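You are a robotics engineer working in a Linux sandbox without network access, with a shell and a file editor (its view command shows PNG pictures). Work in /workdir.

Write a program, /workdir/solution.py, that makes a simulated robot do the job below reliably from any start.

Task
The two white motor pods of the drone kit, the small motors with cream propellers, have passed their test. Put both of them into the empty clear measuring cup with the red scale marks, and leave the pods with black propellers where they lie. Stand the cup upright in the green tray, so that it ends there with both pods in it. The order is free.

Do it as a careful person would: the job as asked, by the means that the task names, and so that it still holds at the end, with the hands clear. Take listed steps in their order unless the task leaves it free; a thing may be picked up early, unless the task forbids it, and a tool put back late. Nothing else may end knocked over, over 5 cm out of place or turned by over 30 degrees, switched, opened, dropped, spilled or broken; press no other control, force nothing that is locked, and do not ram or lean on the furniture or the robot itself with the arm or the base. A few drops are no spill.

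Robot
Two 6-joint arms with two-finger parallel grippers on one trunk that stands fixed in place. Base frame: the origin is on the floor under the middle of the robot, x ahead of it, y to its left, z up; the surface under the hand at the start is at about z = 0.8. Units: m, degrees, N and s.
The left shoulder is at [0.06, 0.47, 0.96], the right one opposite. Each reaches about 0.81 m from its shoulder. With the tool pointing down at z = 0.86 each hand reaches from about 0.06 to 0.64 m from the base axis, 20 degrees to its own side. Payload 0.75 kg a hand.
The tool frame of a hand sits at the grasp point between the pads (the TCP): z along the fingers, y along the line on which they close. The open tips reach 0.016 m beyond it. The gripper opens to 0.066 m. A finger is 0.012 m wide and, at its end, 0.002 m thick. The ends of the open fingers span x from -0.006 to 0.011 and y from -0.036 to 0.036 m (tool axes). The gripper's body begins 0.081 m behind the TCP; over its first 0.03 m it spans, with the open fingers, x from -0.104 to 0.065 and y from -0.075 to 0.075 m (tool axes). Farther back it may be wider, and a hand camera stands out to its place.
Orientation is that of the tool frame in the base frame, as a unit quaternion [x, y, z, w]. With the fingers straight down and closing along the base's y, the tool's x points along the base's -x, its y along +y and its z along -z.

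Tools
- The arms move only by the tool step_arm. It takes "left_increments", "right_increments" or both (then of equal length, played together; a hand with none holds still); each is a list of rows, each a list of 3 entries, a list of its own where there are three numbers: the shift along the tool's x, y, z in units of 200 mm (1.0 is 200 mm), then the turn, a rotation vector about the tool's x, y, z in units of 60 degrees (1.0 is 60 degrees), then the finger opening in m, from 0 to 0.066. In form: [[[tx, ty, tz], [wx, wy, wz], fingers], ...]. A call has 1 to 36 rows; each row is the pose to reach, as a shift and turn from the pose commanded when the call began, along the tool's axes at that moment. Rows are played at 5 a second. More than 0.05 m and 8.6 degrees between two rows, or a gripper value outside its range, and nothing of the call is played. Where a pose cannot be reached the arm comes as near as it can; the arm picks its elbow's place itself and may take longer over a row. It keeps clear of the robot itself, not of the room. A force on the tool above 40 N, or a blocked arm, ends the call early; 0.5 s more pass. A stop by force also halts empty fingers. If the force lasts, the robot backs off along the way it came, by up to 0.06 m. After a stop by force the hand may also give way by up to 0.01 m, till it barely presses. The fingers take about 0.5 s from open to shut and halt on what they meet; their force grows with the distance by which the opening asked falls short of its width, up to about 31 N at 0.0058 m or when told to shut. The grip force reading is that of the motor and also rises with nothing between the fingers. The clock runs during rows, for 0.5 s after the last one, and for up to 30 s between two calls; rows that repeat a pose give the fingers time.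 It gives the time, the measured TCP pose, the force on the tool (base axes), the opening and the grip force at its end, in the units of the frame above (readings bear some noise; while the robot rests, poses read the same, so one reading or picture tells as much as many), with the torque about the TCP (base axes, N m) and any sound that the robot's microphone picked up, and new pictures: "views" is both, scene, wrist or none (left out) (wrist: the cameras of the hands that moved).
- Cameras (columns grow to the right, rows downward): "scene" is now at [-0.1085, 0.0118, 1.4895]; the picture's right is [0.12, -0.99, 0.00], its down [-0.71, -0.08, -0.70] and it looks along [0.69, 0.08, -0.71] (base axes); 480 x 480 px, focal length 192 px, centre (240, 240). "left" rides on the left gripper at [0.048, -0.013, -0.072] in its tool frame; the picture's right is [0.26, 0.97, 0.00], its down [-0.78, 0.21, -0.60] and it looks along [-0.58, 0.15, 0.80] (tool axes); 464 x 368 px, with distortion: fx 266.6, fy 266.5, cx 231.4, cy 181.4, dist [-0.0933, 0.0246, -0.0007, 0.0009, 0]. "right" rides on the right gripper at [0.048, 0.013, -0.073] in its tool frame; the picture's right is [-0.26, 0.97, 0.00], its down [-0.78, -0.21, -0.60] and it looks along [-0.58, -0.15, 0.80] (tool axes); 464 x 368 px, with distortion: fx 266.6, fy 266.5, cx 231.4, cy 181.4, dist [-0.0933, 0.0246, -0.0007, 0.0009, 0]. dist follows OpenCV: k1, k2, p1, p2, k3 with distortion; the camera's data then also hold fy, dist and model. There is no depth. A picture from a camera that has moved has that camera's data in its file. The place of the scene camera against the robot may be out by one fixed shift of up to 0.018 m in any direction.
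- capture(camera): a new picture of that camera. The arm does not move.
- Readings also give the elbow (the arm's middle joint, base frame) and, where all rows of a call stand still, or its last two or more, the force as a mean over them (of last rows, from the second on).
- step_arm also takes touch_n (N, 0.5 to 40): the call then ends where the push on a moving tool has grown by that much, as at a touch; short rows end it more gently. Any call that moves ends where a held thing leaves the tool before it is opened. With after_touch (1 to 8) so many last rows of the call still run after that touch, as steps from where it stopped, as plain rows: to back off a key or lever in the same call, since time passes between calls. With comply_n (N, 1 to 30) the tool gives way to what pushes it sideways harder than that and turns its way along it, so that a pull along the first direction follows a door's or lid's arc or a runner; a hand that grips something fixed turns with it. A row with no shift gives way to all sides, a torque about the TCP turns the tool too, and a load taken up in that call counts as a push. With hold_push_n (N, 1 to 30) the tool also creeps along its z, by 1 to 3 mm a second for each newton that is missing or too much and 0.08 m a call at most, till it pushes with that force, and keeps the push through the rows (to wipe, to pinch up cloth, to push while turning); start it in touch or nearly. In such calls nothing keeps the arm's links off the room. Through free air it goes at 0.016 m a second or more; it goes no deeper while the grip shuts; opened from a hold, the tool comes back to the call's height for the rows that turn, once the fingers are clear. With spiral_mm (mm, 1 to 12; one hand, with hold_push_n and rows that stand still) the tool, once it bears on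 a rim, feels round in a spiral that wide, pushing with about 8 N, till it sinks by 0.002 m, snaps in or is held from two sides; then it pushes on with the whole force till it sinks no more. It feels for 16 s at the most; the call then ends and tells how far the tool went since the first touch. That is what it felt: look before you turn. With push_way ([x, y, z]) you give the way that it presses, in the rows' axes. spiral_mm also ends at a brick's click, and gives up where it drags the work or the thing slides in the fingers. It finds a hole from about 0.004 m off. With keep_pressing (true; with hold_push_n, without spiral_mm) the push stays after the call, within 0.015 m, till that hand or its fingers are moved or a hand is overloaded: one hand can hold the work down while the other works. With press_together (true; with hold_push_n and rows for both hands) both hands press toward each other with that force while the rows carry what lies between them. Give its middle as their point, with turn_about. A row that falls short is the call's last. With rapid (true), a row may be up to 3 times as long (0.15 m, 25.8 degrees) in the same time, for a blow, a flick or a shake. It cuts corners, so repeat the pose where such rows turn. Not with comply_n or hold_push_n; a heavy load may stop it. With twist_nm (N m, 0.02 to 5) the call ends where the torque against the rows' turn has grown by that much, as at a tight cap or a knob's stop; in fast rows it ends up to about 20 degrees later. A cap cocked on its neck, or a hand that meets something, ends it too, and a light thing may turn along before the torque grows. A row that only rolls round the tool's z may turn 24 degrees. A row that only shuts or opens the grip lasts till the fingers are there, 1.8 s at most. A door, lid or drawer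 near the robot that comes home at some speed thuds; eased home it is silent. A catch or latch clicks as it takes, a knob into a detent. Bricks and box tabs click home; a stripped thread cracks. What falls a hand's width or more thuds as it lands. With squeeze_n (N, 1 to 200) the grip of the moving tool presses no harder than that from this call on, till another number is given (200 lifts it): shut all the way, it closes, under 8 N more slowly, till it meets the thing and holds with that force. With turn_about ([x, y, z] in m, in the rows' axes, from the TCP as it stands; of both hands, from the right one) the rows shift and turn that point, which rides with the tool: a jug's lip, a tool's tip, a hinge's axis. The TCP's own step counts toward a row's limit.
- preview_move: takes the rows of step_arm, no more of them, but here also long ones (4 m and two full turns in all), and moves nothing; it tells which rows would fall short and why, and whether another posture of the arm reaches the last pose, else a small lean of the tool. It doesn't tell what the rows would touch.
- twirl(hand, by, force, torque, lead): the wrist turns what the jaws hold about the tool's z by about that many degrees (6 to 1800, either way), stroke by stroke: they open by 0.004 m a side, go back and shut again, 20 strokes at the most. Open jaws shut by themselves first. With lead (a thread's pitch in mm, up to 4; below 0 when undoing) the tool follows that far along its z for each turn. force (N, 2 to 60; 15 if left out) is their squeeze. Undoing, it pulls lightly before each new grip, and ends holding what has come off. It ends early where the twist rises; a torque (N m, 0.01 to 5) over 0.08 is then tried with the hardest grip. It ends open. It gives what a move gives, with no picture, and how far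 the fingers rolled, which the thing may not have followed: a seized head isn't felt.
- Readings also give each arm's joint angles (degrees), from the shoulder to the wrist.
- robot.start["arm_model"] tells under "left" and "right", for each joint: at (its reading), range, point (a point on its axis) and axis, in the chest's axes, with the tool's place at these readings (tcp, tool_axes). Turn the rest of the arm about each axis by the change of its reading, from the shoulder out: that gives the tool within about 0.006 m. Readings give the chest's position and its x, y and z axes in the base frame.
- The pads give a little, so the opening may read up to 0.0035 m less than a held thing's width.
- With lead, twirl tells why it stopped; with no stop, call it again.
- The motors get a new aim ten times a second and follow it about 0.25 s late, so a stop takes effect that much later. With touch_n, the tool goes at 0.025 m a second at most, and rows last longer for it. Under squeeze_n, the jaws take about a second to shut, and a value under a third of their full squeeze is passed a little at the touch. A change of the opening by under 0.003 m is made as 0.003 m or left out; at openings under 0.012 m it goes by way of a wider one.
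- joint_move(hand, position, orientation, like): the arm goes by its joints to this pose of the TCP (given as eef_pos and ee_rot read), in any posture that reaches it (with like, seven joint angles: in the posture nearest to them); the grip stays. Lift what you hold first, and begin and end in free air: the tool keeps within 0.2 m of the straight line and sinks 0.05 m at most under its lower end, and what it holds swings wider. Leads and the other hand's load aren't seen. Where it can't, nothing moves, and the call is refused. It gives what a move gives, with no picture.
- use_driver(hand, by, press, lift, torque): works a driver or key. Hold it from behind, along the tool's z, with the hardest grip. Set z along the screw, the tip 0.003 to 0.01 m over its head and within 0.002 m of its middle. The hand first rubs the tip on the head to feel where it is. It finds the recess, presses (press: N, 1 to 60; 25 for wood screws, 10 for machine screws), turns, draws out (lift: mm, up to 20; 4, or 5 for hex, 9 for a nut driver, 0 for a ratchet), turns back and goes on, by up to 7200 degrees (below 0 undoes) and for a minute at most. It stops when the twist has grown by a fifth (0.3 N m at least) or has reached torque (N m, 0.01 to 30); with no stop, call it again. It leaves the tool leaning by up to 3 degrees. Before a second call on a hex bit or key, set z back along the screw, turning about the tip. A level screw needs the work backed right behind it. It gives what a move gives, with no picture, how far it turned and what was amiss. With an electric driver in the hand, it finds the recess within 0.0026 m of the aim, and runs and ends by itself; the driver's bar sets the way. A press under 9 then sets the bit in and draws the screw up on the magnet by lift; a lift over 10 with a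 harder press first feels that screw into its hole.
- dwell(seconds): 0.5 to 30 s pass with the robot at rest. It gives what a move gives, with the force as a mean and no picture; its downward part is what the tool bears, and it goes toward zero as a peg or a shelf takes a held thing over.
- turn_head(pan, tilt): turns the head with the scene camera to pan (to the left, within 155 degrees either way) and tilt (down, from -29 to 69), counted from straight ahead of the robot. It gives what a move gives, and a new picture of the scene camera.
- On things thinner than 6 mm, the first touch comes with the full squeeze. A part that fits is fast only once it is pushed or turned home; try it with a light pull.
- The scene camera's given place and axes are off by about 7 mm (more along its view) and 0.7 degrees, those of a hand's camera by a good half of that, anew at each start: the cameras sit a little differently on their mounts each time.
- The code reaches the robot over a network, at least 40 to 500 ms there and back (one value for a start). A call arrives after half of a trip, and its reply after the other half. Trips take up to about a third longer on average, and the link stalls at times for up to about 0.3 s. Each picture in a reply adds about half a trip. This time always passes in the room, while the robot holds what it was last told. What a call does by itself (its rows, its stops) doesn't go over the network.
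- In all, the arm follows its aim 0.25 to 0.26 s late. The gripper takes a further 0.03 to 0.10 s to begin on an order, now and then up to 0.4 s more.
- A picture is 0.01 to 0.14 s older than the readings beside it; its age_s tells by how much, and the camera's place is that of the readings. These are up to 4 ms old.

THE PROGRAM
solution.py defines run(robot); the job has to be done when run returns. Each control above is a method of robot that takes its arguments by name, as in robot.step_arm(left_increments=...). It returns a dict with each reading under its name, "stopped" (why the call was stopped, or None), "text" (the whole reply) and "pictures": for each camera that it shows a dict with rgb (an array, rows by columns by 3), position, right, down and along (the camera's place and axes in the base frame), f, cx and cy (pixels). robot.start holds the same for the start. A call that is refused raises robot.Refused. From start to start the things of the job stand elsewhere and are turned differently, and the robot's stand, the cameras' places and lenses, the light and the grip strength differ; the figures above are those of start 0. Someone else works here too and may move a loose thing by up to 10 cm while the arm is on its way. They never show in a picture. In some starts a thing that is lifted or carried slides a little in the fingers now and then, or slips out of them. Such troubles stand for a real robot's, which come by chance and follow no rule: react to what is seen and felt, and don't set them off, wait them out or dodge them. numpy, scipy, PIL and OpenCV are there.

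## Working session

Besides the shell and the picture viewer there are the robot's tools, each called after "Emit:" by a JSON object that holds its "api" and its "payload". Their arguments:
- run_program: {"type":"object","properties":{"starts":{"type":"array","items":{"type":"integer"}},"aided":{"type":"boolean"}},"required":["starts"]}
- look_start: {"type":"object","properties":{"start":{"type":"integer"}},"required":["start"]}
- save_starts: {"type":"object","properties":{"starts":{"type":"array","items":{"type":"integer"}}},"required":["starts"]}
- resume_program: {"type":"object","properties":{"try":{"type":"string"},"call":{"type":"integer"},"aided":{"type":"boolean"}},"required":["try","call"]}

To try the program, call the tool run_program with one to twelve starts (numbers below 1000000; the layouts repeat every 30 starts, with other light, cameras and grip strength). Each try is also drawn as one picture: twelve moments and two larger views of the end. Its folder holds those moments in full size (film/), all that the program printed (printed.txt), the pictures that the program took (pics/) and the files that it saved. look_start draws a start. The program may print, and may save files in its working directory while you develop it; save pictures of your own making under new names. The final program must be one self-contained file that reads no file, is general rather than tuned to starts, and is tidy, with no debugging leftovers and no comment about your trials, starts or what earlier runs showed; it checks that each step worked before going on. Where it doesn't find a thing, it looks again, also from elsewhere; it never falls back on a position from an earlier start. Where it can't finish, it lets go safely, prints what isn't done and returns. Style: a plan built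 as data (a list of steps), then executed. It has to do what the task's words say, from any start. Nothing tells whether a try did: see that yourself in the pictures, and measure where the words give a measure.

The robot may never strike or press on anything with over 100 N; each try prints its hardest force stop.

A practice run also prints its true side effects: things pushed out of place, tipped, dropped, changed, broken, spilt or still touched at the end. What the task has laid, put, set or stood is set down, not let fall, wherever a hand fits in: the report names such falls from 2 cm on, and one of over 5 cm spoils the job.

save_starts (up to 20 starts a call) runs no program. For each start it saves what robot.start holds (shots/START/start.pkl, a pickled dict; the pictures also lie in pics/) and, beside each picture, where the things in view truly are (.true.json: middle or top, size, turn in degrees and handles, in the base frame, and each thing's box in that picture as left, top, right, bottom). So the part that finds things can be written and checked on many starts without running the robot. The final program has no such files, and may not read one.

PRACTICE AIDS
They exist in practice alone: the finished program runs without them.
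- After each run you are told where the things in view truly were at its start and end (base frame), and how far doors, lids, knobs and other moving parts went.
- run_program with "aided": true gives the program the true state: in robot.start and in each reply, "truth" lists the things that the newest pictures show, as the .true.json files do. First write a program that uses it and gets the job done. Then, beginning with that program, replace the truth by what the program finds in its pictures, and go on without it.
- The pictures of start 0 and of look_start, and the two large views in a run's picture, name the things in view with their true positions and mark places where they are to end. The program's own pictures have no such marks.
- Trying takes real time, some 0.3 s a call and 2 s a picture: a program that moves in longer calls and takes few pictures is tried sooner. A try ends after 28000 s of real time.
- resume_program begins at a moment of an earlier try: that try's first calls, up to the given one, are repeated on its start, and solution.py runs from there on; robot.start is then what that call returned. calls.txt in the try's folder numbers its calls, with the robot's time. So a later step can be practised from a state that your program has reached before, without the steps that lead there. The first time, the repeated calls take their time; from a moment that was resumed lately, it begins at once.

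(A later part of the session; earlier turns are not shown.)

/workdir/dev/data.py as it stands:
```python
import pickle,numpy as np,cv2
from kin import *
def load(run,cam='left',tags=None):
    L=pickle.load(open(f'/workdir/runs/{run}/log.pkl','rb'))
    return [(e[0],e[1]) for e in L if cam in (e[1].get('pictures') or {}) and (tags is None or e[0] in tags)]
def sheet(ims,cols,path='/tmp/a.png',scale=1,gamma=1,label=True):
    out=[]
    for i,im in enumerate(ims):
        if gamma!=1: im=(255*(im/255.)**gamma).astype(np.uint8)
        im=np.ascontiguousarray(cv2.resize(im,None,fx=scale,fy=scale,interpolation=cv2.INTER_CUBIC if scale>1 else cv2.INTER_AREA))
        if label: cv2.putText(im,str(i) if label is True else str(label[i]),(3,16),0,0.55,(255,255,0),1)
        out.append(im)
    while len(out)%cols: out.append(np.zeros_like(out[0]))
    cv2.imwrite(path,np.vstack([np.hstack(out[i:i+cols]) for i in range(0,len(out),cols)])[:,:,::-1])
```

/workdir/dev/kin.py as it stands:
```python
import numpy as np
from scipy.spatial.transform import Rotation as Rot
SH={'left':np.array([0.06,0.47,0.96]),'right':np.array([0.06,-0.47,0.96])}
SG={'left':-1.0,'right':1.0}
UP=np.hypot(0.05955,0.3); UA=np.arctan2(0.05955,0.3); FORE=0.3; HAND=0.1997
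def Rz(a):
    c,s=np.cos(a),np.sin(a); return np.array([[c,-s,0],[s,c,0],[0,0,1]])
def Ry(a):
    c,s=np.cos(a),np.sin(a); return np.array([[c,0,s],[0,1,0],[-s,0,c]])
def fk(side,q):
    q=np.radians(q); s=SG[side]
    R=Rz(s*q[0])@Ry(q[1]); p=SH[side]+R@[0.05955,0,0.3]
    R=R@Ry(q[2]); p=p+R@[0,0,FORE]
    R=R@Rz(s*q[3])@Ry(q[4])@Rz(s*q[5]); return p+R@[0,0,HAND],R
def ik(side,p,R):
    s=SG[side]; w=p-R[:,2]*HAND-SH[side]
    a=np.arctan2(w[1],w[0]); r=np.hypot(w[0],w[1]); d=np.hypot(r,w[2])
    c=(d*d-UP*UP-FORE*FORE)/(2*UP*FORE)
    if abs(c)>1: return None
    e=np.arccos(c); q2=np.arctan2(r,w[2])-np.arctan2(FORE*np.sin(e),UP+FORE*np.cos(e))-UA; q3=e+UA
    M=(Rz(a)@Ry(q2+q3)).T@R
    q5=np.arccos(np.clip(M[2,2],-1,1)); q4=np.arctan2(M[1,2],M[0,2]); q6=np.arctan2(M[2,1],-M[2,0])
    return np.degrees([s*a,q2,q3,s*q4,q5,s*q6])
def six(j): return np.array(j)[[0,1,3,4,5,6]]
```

View /tmp/a.png

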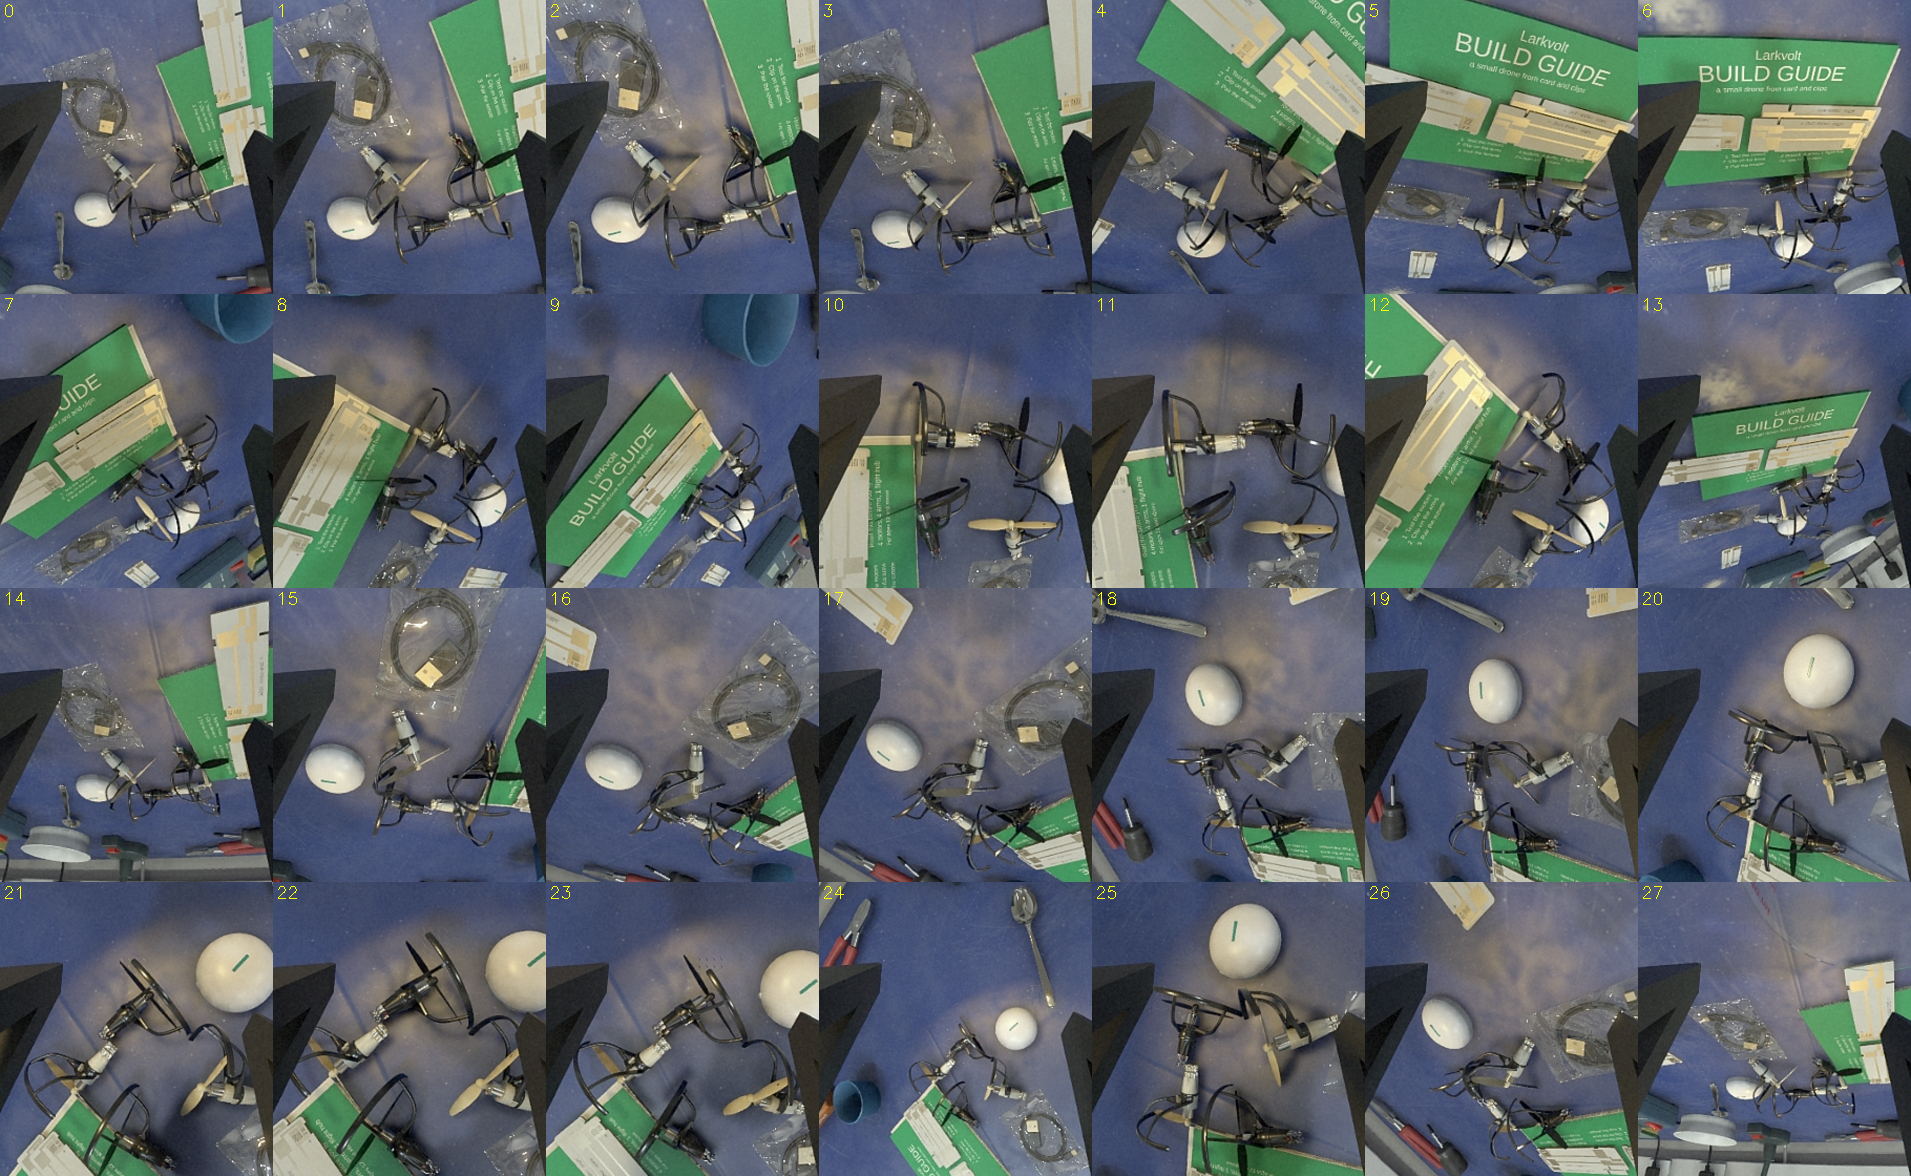

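```bash
cd /workdir/dev; cat > ba0.py <<'EOF'
from data import *
import sys
from scipy.optimize import least_squares
from scipy.sparse import lil_matrix
def camof(pic):
    R=np.stack([pic['right'],pic['down'],pic['along']],1); u,s,vt=np.linalg.svd(R); return np.array(pic['position'],float),u@vt
def proj(pic,c,R,X):
    Y=(X-c)@R; z=np.maximum(Y[...,2],1e-3); x=Y[...,0]/z; y=Y[...,1]/z
    k1,k2,p1,p2,k3=pic.get('dist',[0]*5); r2=np.minimum(x*x+y*y,2.2); f=1+r2*(k1+r2*k2)
    return np.stack([pic['f']*(x*f+2*p1*x*y+p2*(r2+2*x*x))+pic['cx'],pic.get('fy',pic['f'])*(y*f+p1*(r2+2*y*y)+2*p2*x*y)+pic['cy']],-1)
def rays(pic,uv):
    K=np.array([[pic['f'],0,pic['cx']],[0,pic.get('fy',pic['f']),pic['cy']],[0,0,1]])
    n=cv2.undistortPointsIter(np.asarray(uv,float).reshape(-1,1,2),K,np.array(pic.get('dist',[0]*5),float),None,None,(3,20,1e-9)).reshape(-1,2)
    return np.c_[n,np.ones(len(n))]
def ortho(pic,c,R,x0,y0,n,res,mask,z=0.8):
    g=np.arange(n)*res; X=np.stack([x0-g[:,None]+0*g,y0-g[None]+0*g[:,None],np.full((n,n),z)],-1)
    uv=proj(pic,c,R,X).astype(np.float32)
    d=np.linalg.norm(X-c,axis=-1); ok=(((X-c)@R)[...,2]>0.3*d)&((c[2]-z)>0.45*d)
    im=cv2.remap(pic['rgb'],uv[...,0],uv[...,1],cv2.INTER_CUBIC); m=cv2.remap(mask,uv[...,0],uv[...,1],cv2.INTER_NEAREST)*ok
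    return im,m.astype(np.uint8),uv
if __name__=='__main__':
    run=sys.argv[1]
    D=load(run,tags=['pods','cup']); pics=[r['pictures']['left'] for t,r in D]
    mx=np.percentile(np.stack([p['rgb'].max(-1) for p in pics]),60,axis=0)
    mask=cv2.erode((cv2.GaussianBlur(mx,(0,0),1.5)>65).astype(np.uint8),np.ones((11,11)),borderValue=0)
    sift=cv2.SIFT_create(contrastThreshold=0.012)
    F=[];res=0.0007;n=900;x0,y0=0.82,0.5
    for p in pics:
        c,R=camof(p); im,m,uv=ortho(p,c,R,x0,y0,n,res,mask)
        g=cv2.cvtColor(im,cv2.COLOR_RGB2GRAY)
        k=sift.detect(g,m)
        k=list({(round(a.pt[0],1),round(a.pt[1],1)):a for a in k if a.size<14}.values())
        for a in k: a.angle=0
        k,d=sift.compute(g,k); P=np.array([a.pt for a in k])
        X=np.c_[x0-P[:,1]*res,y0-P[:,0]*res,np.full(len(P),0.8)]
        F.append((X,d,proj(p,c,R,X)))
    print([len(f[0]) for f in F])
    M=[]
    for i in range(len(F)):
        for j in range(i):
            mk=(np.linalg.norm(F[i][0][:,None]-F[j][0][None],axis=-1)<0.05)
            dd=np.sqrt(np.maximum((F[i][1]**2).sum(1)[:,None]+(F[j][1]**2).sum(1)[None]-2*F[i][1]@F[j][1].T,0))+1e4*~mk
            o=np.argsort(dd,1)[:,:2]; a=np.arange(len(o)); ok=(dd[a,o[:,0]]<0.75*dd[a,o[:,1]])&(dd[a,o[:,0]]<300)
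            a,b=a[ok],o[ok,0]
            if len(a)<15: continue
            H,inl=cv2.findHomography(F[i][0][a,:2],F[j][0][b,:2],cv2.RANSAC,0.002)
            if H is None or inl.sum()<15: continue
            inl=inl[:,0]>0; M.append((i,j,a[inl],b[inl]))
    print(len(M),sum(len(m[2]) for m in M))
    par={}
    def find(x):
        while par.setdefault(x,x)!=x: par[x]=par[par[x]]; x=par[x]
        return x
    for i,j,a,b in M:
        for u,v in zip(a,b): par[find((i,u))]=find((j,v))
    tr={}
    for x in list(par): tr.setdefault(find(x),[]).append(x)
    tr=[t for t in tr.values() if len(t)>=3 and len({i for i,_ in t})==len(t)]
    obs=np.array([(k,i,*F[i][2][u]) for k,t in enumerate(tr) for i,u in t]); X0=np.array([np.mean([F[i][0][u] for i,u in t],0) for t in tr])
    print(len(tr),len(obs))
    pickle.dump((obs,X0,mask),open(f'/tmp/{run}_tracks.pkl','wb'))
EOF
time python3 ba0.py 007_start7; python3 ba0.py 007_start4
cat > ba1.py <<'EOF'
from ba0 import *
import scipy.sparse as sp, scipy.sparse.linalg as spl
run=sys.argv[1]
D=load(run,tags=['pods','cup']); pics=[r['pictures']['left'] for t,r in D]
obs,X0,mask=pickle.load(open(f'/tmp/{run}_tracks.pkl','rb'))
k=obs[:,0].astype(int); i=obs[:,1].astype(int); N=len(pics)
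nr=rays(pics[0],obs[:,2:])[:,:2]; f=pics[0]['f']
C0=np.array([camof(p)[0] for p in pics]); R0=np.array([camof(p)[1] for p in pics])
C,R,X=C0.copy(),R0.copy(),X0.copy()
def skew(v):
    S=np.zeros(v.shape[:-1]+(3,3)); S[...,0,1]=-v[...,2];S[...,0,2]=v[...,1];S[...,1,0]=v[...,2];S[...,1,2]=-v[...,0];S[...,2,0]=-v[...,1];S[...,2,1]=v[...,0]; return S
for it in range(40):
    d=X[k]-C[i]; Y=np.einsum('nij,ni->nj',R[i],d); r=(Y[:,:2]/Y[:,2:]-nr)*f
    A=np.zeros((len(k),2,3)); A[:,0,0]=A[:,1,1]=1/Y[:,2]; A[:,:,2]=-Y[:,:2]/Y[:,2:]**2; A=f*A@R[i].transpose(0,2,1)
    s=max(0.5,10*0.7**it); e=np.linalg.norm(r,axis=1); w=1/np.sqrt(1+(e/s)**2)/0.5
    Jc=np.concatenate([-A,A@skew(d)],2)*w[:,None,None]; Jx=A*w[:,None,None]
    rows=np.arange(2*len(k)).reshape(-1,2,1)
    J=sp.coo_matrix((np.concatenate([Jc,Jx],2).ravel(),(np.broadcast_to(rows,(len(k),2,9)).ravel(),np.broadcast_to(np.concatenate([6*i[:,None]+np.arange(6),6*N+3*k[:,None]+np.arange(3)],1)[:,None],(len(k),2,9)).ravel())),shape=(2*len(k),6*N+3*len(X))).tocsr()
    dz=X[:,2]-0.8; wz=(1/0.001**2)/(1+(dz/max(0.0005,0.01*0.8**it))**2)**2*0.1
    pw=np.r_[np.tile([1/0.008**2]*3+[1/0.1**2]*3,N),np.c_[np.full((len(X),2),1.0),wz+100].ravel()]
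    pr=np.r_[np.c_[C-C0,Rot.from_matrix(R@R0.transpose(0,2,1)).as_rotvec()].ravel(),(X-X0).ravel()]
    dx=-spl.spsolve((J.T@J+sp.diags(pw)).tocsc(),J.T@(r*w[:,None]).ravel()+pw*pr)
    c=dx[:6*N].reshape(N,6); C+=c[:,:3]; R=Rot.from_rotvec(c[:,3:]).as_matrix()@R; X+=dx[6*N:].reshape(-1,3)
print('med px',np.median(e),'z hist',np.histogram((X[:,2]-0.8)*1000,np.arange(-3,8,1))[0])
for n in range(N):
    r=D[n][1]; p=np.array(r['left_eef_pos']); Q=Rot.from_quat(r['left_ee_rot']).as_matrix()
    E=R[n]@R0[n].T; Qt=E@Q; pt=C[n]+E@(p-C0[n]); q=ik('left',p,Q); qt=ik('left',pt,Qt)
    if len(sys.argv)>2: print(n,(i==n).sum(),np.round(q).astype(int),'dC',np.round((C[n]-C0[n])*1000,1),'dP',np.round((pt-p)*1000,1),'rot(tool)',np.round(Q.T@Rot.from_matrix(E).as_rotvec(degrees=True),1),'dq',None if qt is None else np.round(qt-q,1))
pickle.dump((C,R,X),open(f'/workdir/dev/{run}_ba.pkl','wb'))
EOF
python3 ba1.py 007_start7 v | sed 's/  */ /g; s/\[ /[/g'
```

```text
[1404, 1024, 899, 802, 905, 939, 1004, 1171, 1269, 844, 1021, 1018, 994, 693, 802, 878, 804, 873, 1119, 1004, 958, 609, 443, 799, 2008, 642, 913, 660, 1899, 1003, 754, 1434, 1368, 968, 678, 1051, 1021, 812, 1172, 637]
492 21329
1519 7951
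[1146, 1079, 1079, 649, 808, 712, 738, 742, 894, 574, 849, 745, 510, 732, 808, 919, 684, 627, 717, 470, 997, 998, 926, 916, 623, 610, 545, 703, 898, 544, 806, 528]
240 11243
1293 6152
med px 0.24451986175890744 z hist [75 121 268 285 153 176 155 45 31 37]
0 366 [35 29 67 0 84 4] dC [3. -0.5 -1.5] dP [3.5 -4.2 -0.5] rot(tool) [0.2 -1.3 3.2] dq [0.1 0.2 -0.2 0.1 -1.3 -3.1]
1 268 [34 41 56 0 84 3] dC [2.9 -0.5 -3.2] dP [3.3 -4.3 -2.3] rot(tool) [0.2 -1.2 3.2] dq [0.1 0.3 -0.1 0.2 -1.4 -3.1]
2 242 [33 45 52 0 85 2] dC [3.1 -0.5 -3.4] dP [3.3 -4.2 -2.5] rot(tool) [0.2 -1.2 3.2] dq [0.1 0.4 -0.3 0.2 -1.3 -3.1]
3 176 [34 31 79 -1 63 4] dC [1.9 -1.3 -2.1] dP [2.2 -5. -0.7] rot(tool) [0.1 -1.3 3.3] dq [0.3 0.1 0.1 0.1 -1.5 -3. ]
4 132 [26 37 66 3 74 -35] dC [2.1 -0.5 -3.5] dP [1.1 -3.2 -2.3] rot(tool) [-0.5 -1. 3.2] dq [0.2 -0.2 0.8 0.3 -1.8 -3.1]
5 171 [18 29 83 9 58 -67] dC [-0.1 0.5 -2.4] dP [-1.4 -0.8 -1.7] rot(tool) [-0.9 -0.4 3.1] dq [0.2 -0.6 1.6 0.2 -2. -3.2]
6 187 [18 25 90 6 49 -76] dC [0.1 0.7 -1.9] dP [-1.7 -0.4 -1.7] rot(tool) [-0.8 -0.4 3.2] dq [0.1 -0.5 1.4 0.3 -1.8 -3.4]
7 192 [13 26 87 13 40 -116] dC [-0.2 2.3 -1.8] dP [-1.8 2.8 -2.8] rot(tool) [-0.6 0.2 3.2] dq [-0.3 -0.5 1.6 0.6 -1.7 -4.1]
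8 145 [18 35 74 11 39 -139] dC [-0.4 2.4 -2.9] dP [-1.3 3.8 -4.1] rot(tool) [-0.4 0.3 3.2] dq [-0.4 -0.4 1.8 0.9 -1.8 -4.4]
9 182 [7 22 102 47 23 -162] dC [-2.6 5.1 -1.9] dP [-3.6 6.8 -4.6] rot(tool) [0.4 0.9 3.2] dq [-0.4 -0.4 1.6 0.9 -1.3 -4.7]
10 86 [24 38 72 8 32 -162] dC [-0.5 1.8 -3. ] dP [-0.3 3.8 -4. ] rot(tool) [-0.3 0.4 3.2] dq [-0.4 -0.2 1.4 1.2 -1.6 -4.6]
11 96 [26 51 45 3 55 -165] dC [0.4 2.1 -4.1] dP [0.8 4.1 -4.7] rot(tool) [-0.4 0.3 3.1] dq [-0.5 -0.5 2.1 0.7 -1.9 -4. ]
12 123 [27 28 94 -35 21 -85] dC [-1.5 -2.4 -2.9] dP [-4.2 -2.4 -3.9] rot(tool) [-1.1 -1. 3.5] dq [-0.1 -0.3 1.4 1.3 -2.1 -4.6]
13 187 [8 10 114 21 31 -98] dC [-2.3 2.8 0.2] dP [-3.9 2.4 -0.4] rot(tool) [-0.8 0.3 3.2] dq [-0.1 -0.9 1.6 0.3 -1.5 -3.7]
14 212 [36 15 106 -3 40 7] dC [0.9 -2.2 0.5] dP [0.8 -5.6 2.2] rot(tool) [0.2 -1.2 3.2] dq [0.5 -0.1 -0.1 -0.2 -1.1 -2.6]
15 166 [39 45 51 -3 81 39] dC [3.4 -0.3 -2. ] dP [5.1 -4. -1.2] rot(tool) [0.7 -0.9 3.2] dq [-0. 0.7 -1.1 0. -0.9 -3.3]
16 197 [46 42 61 -9 68 68] dC [2.4 -1.4 0.2] dP [4.6 -4.8 0.8] rot(tool) [0.9 -0.3 3.3] dq [-0.1 0.8 -1.5 0.2 -0.3 -3.5]
17 224 [44 39 67 -5 58 75] dC [2.5 -1.1 0.3] dP [5.1 -4. 1.5] rot(tool) [0.9 -0.3 3.2] dq [-0.1 0.7 -1.3 0.1 -0.4 -3.4]
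18 249 [43 39 65 -8 48 105] dC [2.5 0.3 1.2] dP [5.4 -1.2 2.5] rot(tool) [0.6 0.3 3.1] dq [-0.4 0.5 -1.3 0.5 -0. -3.8]
19 258 [43 33 85 -24 23 131] dC [0.1 -0.9 1.5] dP [2.5 -2.1 3. ] rot(tool) [0.3 0.8 3.1] dq [-0.3 0.1 -0.7 2. -0.3 -5.3]
20 220 [38 42 61 -6 43 130] dC [2.5 1.3 -0.7] dP [5.2 1.5 0.4] rot(tool) [0.3 0.4 3.1] dq [-0.5 0.5 -0.9 0.6 -0.1 -4. ]
21 137 [33 42 66 -3 34 154] dC [0.6 1.1 -2.2] dP [2.9 2.7 -1.7] rot(tool) [0.1 0.3 3.2] dq [-0.5 0.2 0.1 0.6 -0.7 -4.1]
22 72 [31 41 74 -1 24 161] dC [-0.5 1.1 -2.4] dP [1.7 2.9 -2. ] rot(tool) [0.1 0.4 3.3] dq [-0.4 0. 0.6 0.9 -1.1 -4.4]
23 158 [31 58 32 -1 63 161] dC [1.1 2. -3.4] dP [3.1 3.8 -3.3] rot(tool) [0. 0.3 3.1] dq [-0.5 -0.2 1.1 0.4 -1.2 -3.8]
24 311 [48 51 25 -26 71 168] dC [4.1 0.4 1.9] dP [5.6 1.4 2.7] rot(tool) [-0.4 0.5 3.1] dq [-0.7 2.2 -4.8 1.3 1.7 -5.1]
25 121 [30 36 80 33 27 85] dC [1.9 2.7 -2.5] dP [5.3 4.2 -1. ] rot(tool) [0.8 -0.8 3. ] dq [-0.3 0.3 -0.2 -1.2 -0.8 -2.2]
26 279 [46 33 79 -11 42 92] dC [1.3 -1. 1.5] dP [3.9 -3.6 3. ] rot(tool) [0.9 0.1 3.2] dq [-0.1 0.3 -1. 0.4 -0.3 -3.7]
27 194 [38 8 119 -6 30 12] dC [-0.7 -2.7 1.7] dP [-0.9 -6.4 3.5] rot(tool) [0.4 -1.3 3.3] dq [0.8 -0.3 0.1 -0.3 -1. -2.3]
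28 404 [43 0 100 2 101 6] dC [-1.1 -0.8 0.4] dP [-1.1 -5.2 0.5] rot(tool) [0.5 -1.4 3.3] dq [0.5 -0.4 0.1 0.6 -1.1 -2.7]
29 240 [39 18 94 1 94 2] dC [-1.9 -0.5 -2.4] dP [-2. -4.8 -2.5] rot(tool) [0.4 -1.3 3.5] dq [0.5 -0.4 0.8 0.6 -1.7 -3. ]
30 139 [39 28 82 1 106 2] dC [-2.3 0.2 -3.7] dP [-2.5 -4.3 -4.2] rot(tool) [0.4 -1.3 3.6] dq [0.4 -0.5 1.1 0.7 -2. -3.1]
31 355 [39 10 105 1 82 2] dC [-1.6 -0.6 -1.3] dP [-1.7 -4.9 -1. ] rot(tool) [0.4 -1.3 3.5] dq [0.5 -0.4 0.6 0.5 -1.4 -3. ]
32 316 [40 -5 122 0 65 4] dC [-2.1 -1.9 0.7] dP [-2.1 -5.9 1.7] rot(tool) [0.3 -1.3 3.3] dq [1. -0.6 0.3 0.3 -1. -2.5]
33 209 [27 -2 118 0 65 -70] dC [-3.8 -1.2 -0.5] dP [-5.6 -2.8 0.5] rot(tool) [-0.9 -0.9 3.2] dq [0.6 -1.4 1.5 0.6 -1.3 -2.8]
34 75 [26 11 101 0 69 -131] dC [-4.3 0.4 -0.9] dP [-5.6 1.6 -0.6] rot(tool) [-0.9 -0.1 3.3] dq [-0.2 -1.3 2. 0.7 -1.3 -3.8]
35 185 [30 -4 121 0 65 -47] dC [-3.2 -1.4 -0.1] dP [-4.7 -4. 1. ] rot(tool) [-0.6 -1.2 3.3] dq [0.8 -1.2 1.1 0.5 -1.2 -2.7]
36 279 [49 4 111 0 66 72] dC [-1. -0.6 2.5] dP [1.4 -4.1 2.3] rot(tool) [1. -0.1 3.3] dq [0.1 -0.1 -0.4 0.2 -0.5 -3.2]
37 48 [45 16 94 0 71 127] dC [-1.9 1. 1.8] dP [1.2 0.3 1.1] rot(tool) [0.2 0.7 3.3] dq [-0.3 -0.3 0.3 0.5 -0.5 -3.8]
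38 288 [46 -1 118 0 65 40] dC [-1.3 -1.6 1.7] dP [-0. -5.8 2.2] rot(tool) [0.9 -0.8 3.3] dq [0.6 -0.2 -0.3 0.2 -0.8 -2.8]
39 62 [46 -34 148 -4 48 12] dC [-3.8 -3.4 4.4] dP [-4.2 -7.1 6.2] rot(tool) [0.4 -1.3 3.1] dq [2.7 -1. -0.4 -1. 0.2 0. ]
real	0m39.421s
user	1m4.818s
sys	0m4.493s
```

```bash
cd /workdir/dev; python3 ba1.py 007_start4; cat > fitk.py <<'EOF'
from ba0 import *
np.set_printoptions(suppress=True,linewidth=200)
for run in ('007_start7','007_start4'):
    D=load(run,tags=['pods','cup']); pics=[r['pictures']['left'] for t,r in D]
    C,R,X=pickle.load(open(f'{run}_ba.pkl','rb'))
    LG=pickle.load(open(f'/workdir/runs/{run}/log.pkl','rb'))
    allq=np.array([six(e[1]['left_joint angles']) for e in LG]); ts=[e[1]['t'] for e in LG]
    Q=[];S=[];M=[]
    for t,r in D:
        c0,R0=camof(r['pictures']['left']); p=np.array(r['left_eef_pos']); T=Rot.from_quat(r['left_ee_rot']).as_matrix()
        M.append(np.r_[T.T@(c0-p),Rot.from_matrix(T.T@R0).as_rotvec()])
        k=ts.index(r['t']); S.append(np.clip((allq[k]-allq[k-1])/1.0,-1,1))
    M=np.array(M); m=M.mean(0); print('mount',m.round(5),M.std(0).round(5)); Rm=Rot.from_rotvec(m[3:]).as_matrix()
    for t,r in D:
        c0,R0=camof(r['pictures']['left']); T=R0@Rm.T; Q.append(ik('left',c0-T@m[:3],T))
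    Q=np.array(Q);S=np.array(S)
    def res(x,use):
        out=[]
        for n,q in enumerate(Q):
            p,T=fk('left',q); a=np.radians(q); ur=0.3*np.sin(a[1])+0.06*np.cos(a[1]); fr=0.3*np.sin(a[1]+a[2]); hr=0.1*np.hypot(T[0,2],T[1,2])*np.sign(T[:2,2]@(p-SH['left'])[:2])
            d=x[:6].copy()
            if 'g' in use: d+=np.array([0,x[12]*(ur*1.6+fr+hr*.6),x[13]*(fr+hr*.6),0,x[14]*hr*5,0])
            if 'b' in use: d+=x[15:21]*S[n]
            p,T=fk('left',q+d); c=p+T@(m[:3]+x[6:9]/1000); Rc=T@Rot.from_rotvec(x[9:12],degrees=True).as_matrix()@Rm
            G=Rot.from_rotvec(x[21:24]*[1,1,1],degrees=True).as_matrix(); o=np.array([0.5,0.2,0.8])
            cc=o+G@(C[n]-o)*(1+x[27]/100)+x[24:27]/1000
            out.append(np.r_[(c-cc)*1000,Rot.from_matrix(Rc@(G@R[n]).T).as_rotvec(degrees=True)*3])
        return np.r_[np.ravel(out),x/np.r_[[3]*6,[4]*3,[.5]*3,[3]*3,[1]*6,[.3,.3,3,10,10,1,3]]*0.4]
    for use in ('','g','gb'):
        s=least_squares(res,np.zeros(28),args=(use,),loss='soft_l1',f_scale=0.5); e=res(s.x,use)[:-28].reshape(-1,6)
        print(run,use,'rms',np.sqrt((e**2).mean(0)).round(2),'med',np.median(abs(e),0).round(2)); print('   ',s.x.round(2))
EOF
python3 fitk.py
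```

```text
med px 0.1999574893312978 z hist [ 61  75 249 270 147  92  71  18   8   3]Traceback (most recent call last):
  File "/workdir/dev/fitk.py", line 7, in <module>
    allq=np.array([six(e[1]['left_joint angles']) for e in LG]); ts=[e[1]['t'] for e in LG]
                       ~~~~^^^^^^^^^^^^^^^^^^^^^
KeyError: 'left_joint angles'
```

```bash
cd /workdir/dev; sed -i "s|    allq=np.array|    LG=[e for e in LG if 'left_joint angles' in e[1]]\n    allq=np.array|" fitk.py; python3 fitk.py; python3 -c "
from data import *
D=load('007_start7',cam='right',tags=['fingR']); print(D[0][1].keys(), D[0][1]['text'])"
```

```text
mount [ 0.04834 -0.0129  -0.07291 -0.544   -0.41832  1.26326] [0.0004  0.00036 0.00016 0.00099 0.00097 0.0008 ]
007_start7  rms [0.24 0.24 0.25 0.18 0.2  0.16] med [0.17 0.18 0.15 0.1  0.15 0.11]
    [ 0.17 -0.11  0.13 -0.47 -1.73 -3.62 -4.13 -1.95  3.28 -0.23 -0.36  0.11  0.    0.   -0.   -0.    0.    0.    0.   -0.   -0.    0.23 -1.19 -0.77  6.21 -2.46  2.41 -1.58]
007_start7 g rms [0.24 0.24 0.25 0.19 0.2  0.16] med [0.18 0.17 0.14 0.11 0.17 0.11]
    [ 0.16 -0.   -0.05 -0.47 -1.78 -3.62 -4.17 -1.94  3.52 -0.23 -0.34  0.11 -0.11  0.66  0.15 -0.    0.   -0.    0.   -0.    0.    0.24 -1.17 -0.76  6.29 -2.45  1.88 -1.61]
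007_start7 gb rms [0.24 0.23 0.23 0.18 0.19 0.15] med [0.16 0.17 0.15 0.11 0.14 0.09]
    [ 0.16  0.05 -0.04 -0.46 -1.78 -3.62 -4.17 -1.94  3.51 -0.23 -0.33  0.11 -0.12  0.6   0.2  -0.01  0.02  0.01 -0.04  0.02 -0.01  0.25 -1.11 -0.76  6.14 -2.39  1.38 -1.62]
mount [ 0.04863 -0.01278 -0.07314 -0.54452 -0.41859  1.2647 ] [0.00035 0.0003  0.00018 0.00117 0.00141 0.00106]
007_start4  rms [0.54 0.37 0.97 0.42 0.55 0.34] med [0.26 0.18 0.33 0.21 0.18 0.3 ]
    [-1.    0.45 -0.25  4.31 -1.46 -1.22 -0.3  -1.26 -0.25  0.42 -0.39  0.05  0.    0.   -0.   -0.    0.    0.   -0.   -0.   -0.   -1.29 -0.29  1.22  3.73 -4.49 -1.71  0.17]
007_start4 g rms [0.54 0.37 0.96 0.41 0.55 0.33] med [0.23 0.19 0.32 0.2  0.17 0.28]
    [-0.99  0.59 -0.13  4.28 -1.49 -1.21 -0.38 -1.25 -0.23  0.41 -0.42  0.05 -0.17 -0.49 -0.07  0.   -0.    0.   -0.    0.   -0.   -1.3  -0.36  1.22  4.08 -4.71 -1.64  0.15]
007_start4 gb rms [0.56 0.36 0.98 0.4  0.55 0.32] med [0.23 0.18 0.17 0.15 0.19 0.26]
    [-0.98  0.59 -0.15  4.27 -1.47 -1.22 -0.42 -1.22 -0.34  0.41 -0.42  0.05 -0.23 -0.37 -0.1  -0.    0.   -0.03 -0.   -0.04 -0.03 -1.3  -0.37  1.21  4.03 -4.67 -1.25  0.11]
dict_keys(['stopped', 'text', 'taken', 'truth', 'pictures']) taken
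```

```bash
cd /workdir/dev; cat > geo.py <<'EOF'
from ba0 import *
np.set_printoptions(suppress=True,linewidth=200)
D=load('007_start7',tags=['pods','cup']); pics=[r['pictures']['left'] for t,r in D]
C,R,X=pickle.load(open('007_start7_ba.pkl','rb'))
o=np.array([0.5,0.2,0.8]); C=o+(C-o)*(1-0.016)
def virt(n,c,half=0.045,N=600,up=(0,0,1)):
    """view n resampled by a virtual camera looking at c"""
    a=c-C[n]; d=np.linalg.norm(a); a/=d; up=np.array(up,float)
    r=np.cross(a,up); r/=np.linalg.norm(r); dn=np.cross(a,r)
    g=(np.arange(N)-N/2)/(N/2)*half
    P=c+g[None,:,None]*r+g[:,None,None]*dn
    uv=proj(pics[n],C[n],R[n],P).astype(np.float32)
    im=cv2.remap(pics[n]['rgb'],uv[...,0],uv[...,1],cv2.INTER_CUBIC)
    im=(255*(im/255.)**0.7).astype(np.uint8)
    def fwd(Xs):
        v=Xs-C[n]; v=v/(v@a)[...,None]*d; return np.stack([v@r,v@dn],-1)/half*(N/2)+N/2
    def back(u,v): return c+(u-N/2)/(N/2)*half*r+(v-N/2)/(N/2)*half*dn-C[n]
    return im,fwd,back
EOF
python3 -c "
from geo import *
c=np.array([0.578,0.110,0.816])
V=[2,4,15,17,10,25]
ims=[virt(n,c,0.042,up=(0,0,1) if n not in (10,25) else (1,0,0))[0] for n in V]
for im in ims:
    for k in range(0,600,100): im[k,::4]=255; im[::4,k]=255
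sheet(ims,3,label=V)
"
```

```text
(no output)
```

View /tmp/a.png

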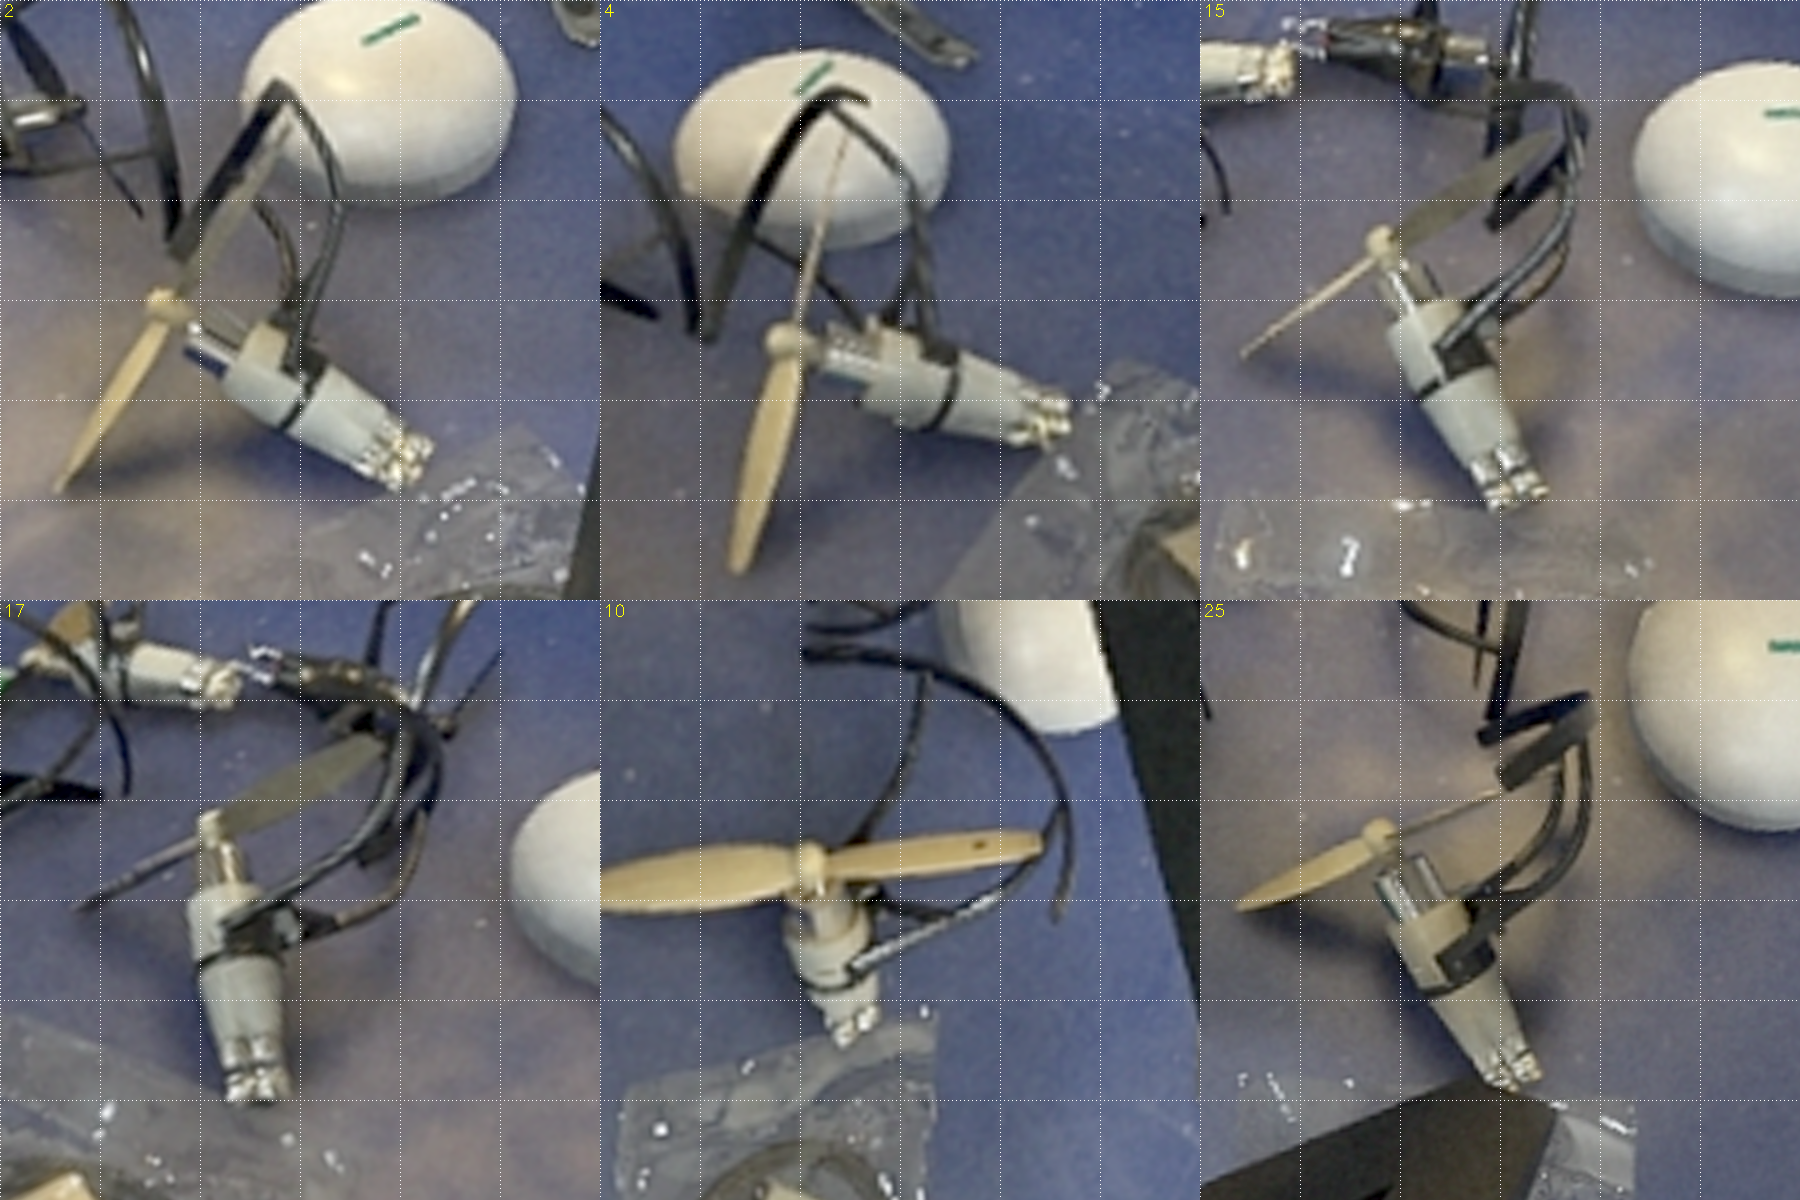

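```bash
cd /workdir/dev; cat > tri.py <<'EOF'
from geo import *
c=np.array([0.578,0.110,0.816])
B={n:virt(n,c,0.042,up=(0,0,1) if n not in (10,25) else (1,0,0))[2] for n in [2,4,15,17,10,25]}
K=dict(hub={2:(163,303),4:(183,342),15:(180,242),17:(210,225),10:(208,262),25:(180,233)},
 tip1={2:(57,491),4:(137,575),15:(42,356),17:(77,310),25:(38,310)},
 tip2={2:(290,120),4:(247,140),15:(352,135),17:(385,145),10:(443,243),25:(300,192)},
 clip={2:(415,470),4:(470,420),15:(315,500),17:(255,500),10:(255,435),25:(325,480)},
 ring={2:(303,395),4:(343,390),15:(250,385),17:(240,360),25:(265,380)},
 alow={2:(178,250),4:(108,338),10:(205,52),25:(283,135)},
 aup={4:(267,100),15:(290,222),17:(370,262),10:(457,320),25:(302,178)},
 jup={4:(225,105),10:(462,215),2:(285,95)}, jlow={4:(152,243),10:(325,72)},
 sup={2:(297,360),4:(333,350),15:(245,348),17:(232,328),10:(255,368),25:(268,365)})
P={}
for k,o in K.items():
    A=np.zeros((3,3));b=np.zeros(3);L=[]
    for n,uv in o.items():
        d=B[n](*uv); d/=np.linalg.norm(d); M=np.eye(3)-np.outer(d,d); A+=M; b+=M@C[n]; L.append((M,C[n]))
    P[k]=np.linalg.solve(A,b); print(k,(P[k]*1000).round(1),[round(np.linalg.norm(M@(P[k]-cc))*1000,1) for M,cc in L])
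z=P['hub']-P['clip']; z/=np.linalg.norm(z); x=(P['alow']+P['aup'])/2-P['hub']; x-=z*(x@z); x/=np.linalg.norm(x); F=np.stack([x,np.cross(z,x),z],1)
print(F.round(3))
for k in P:
    v=(P[k]-P['clip'])@F*1000; print(k,v.round(1),'r',np.hypot(v[0],v[1]).round(1),'ang',np.degrees(np.arctan2(v[1],v[0])).round())
pickle.dump((P['clip'],F),open('podA.pkl','wb'))
EOF
python3 tri.py
```

```text
hub [586.7 127.2 818.2] [np.float64(0.3), np.float64(0.2), np.float64(0.2), np.float64(0.4), np.float64(0.1), np.float64(0.3)]
tip1 [581.5 149.6 797.7] [np.float64(0.2), np.float64(0.7), np.float64(0.4), np.float64(0.7), np.float64(0.6)]
tip2 [588.6 104.9 837.2] [np.float64(1.6), np.float64(0.6), np.float64(1.6), np.float64(2.9), np.float64(1.6), np.float64(6.6)]
clip [553.5 106.9 801.6] [np.float64(0.7), np.float64(1.0), np.float64(0.9), np.float64(0.2), np.float64(0.8), np.float64(1.7)]
ring [568.4 115.9 809.1] [np.float64(0.2), np.float64(1.0), np.float64(0.9), np.float64(1.4), np.float64(1.4)]
alow [610.9 111.6 797.3] [np.float64(0.5), np.float64(0.4), np.float64(0.6), np.float64(0.4)]
aup [581.2 105.6 836.3] [np.float64(8.6), np.float64(8.0), np.float64(11.9), np.float64(4.9), np.float64(8.4)]
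jup [593.3 102.  839.1] [np.float64(0.4), np.float64(0.2), np.float64(0.3)]
jlow [608.4 100.4 809.2] [np.float64(0.3), np.float64(0.3)]
sup [569.4 116.4 815.4] [np.float64(0.5), np.float64(0.3), np.float64(0.9), np.float64(0.4), np.float64(0.9), np.float64(2.1)]
[[ 0.53   0.319  0.786]
 [-0.848  0.229  0.479]
 [-0.027 -0.92   0.392]]
hub [-0.  -0.  42.3] r 0.0 ang -165.0
tip1 [-21.2  22.3  40.9] r 30.8 ang 134.0
tip2 [ 19.3 -22.   40.6] r 29.3 ang -49.0
clip [0. 0. 0.] r 0.0 ang 0.0
ring [ 0.1 -0.  19. ] r 0.1 ang -5.0
alow [26.6 23.4 45.7] r 35.4 ang 41.0
aup [ 14.9 -23.4  34.7] r 27.7 ang -57.0
jup [ 24.3 -22.9  43.6] r 33.4 ang -43.0
jlow [34.4  9.  43. ] r 35.6 ang 15.0
sup [ 0.  -5.4 22.4] r 5.4 ang -90.0
```

```bash
cd /workdir/dev; python3 -c "
from data import *
D=load('007_start4',tags=['cup']); print(len(D)); ims=[r['pictures']['left']['rgb'] for t,r in D]
D=load('007_start4',cam='right',tags=['fingR']); i2=[r['pictures']['right']['rgb'] for t,r in D]
sheet([ims[k] for k in (0,1,2,3,4,6,9,11)]+[(255*(i/255.)**0.6).astype(np.uint8) for i in i2[:4]],4,gamma=0.9)
"
```

```text
12
```

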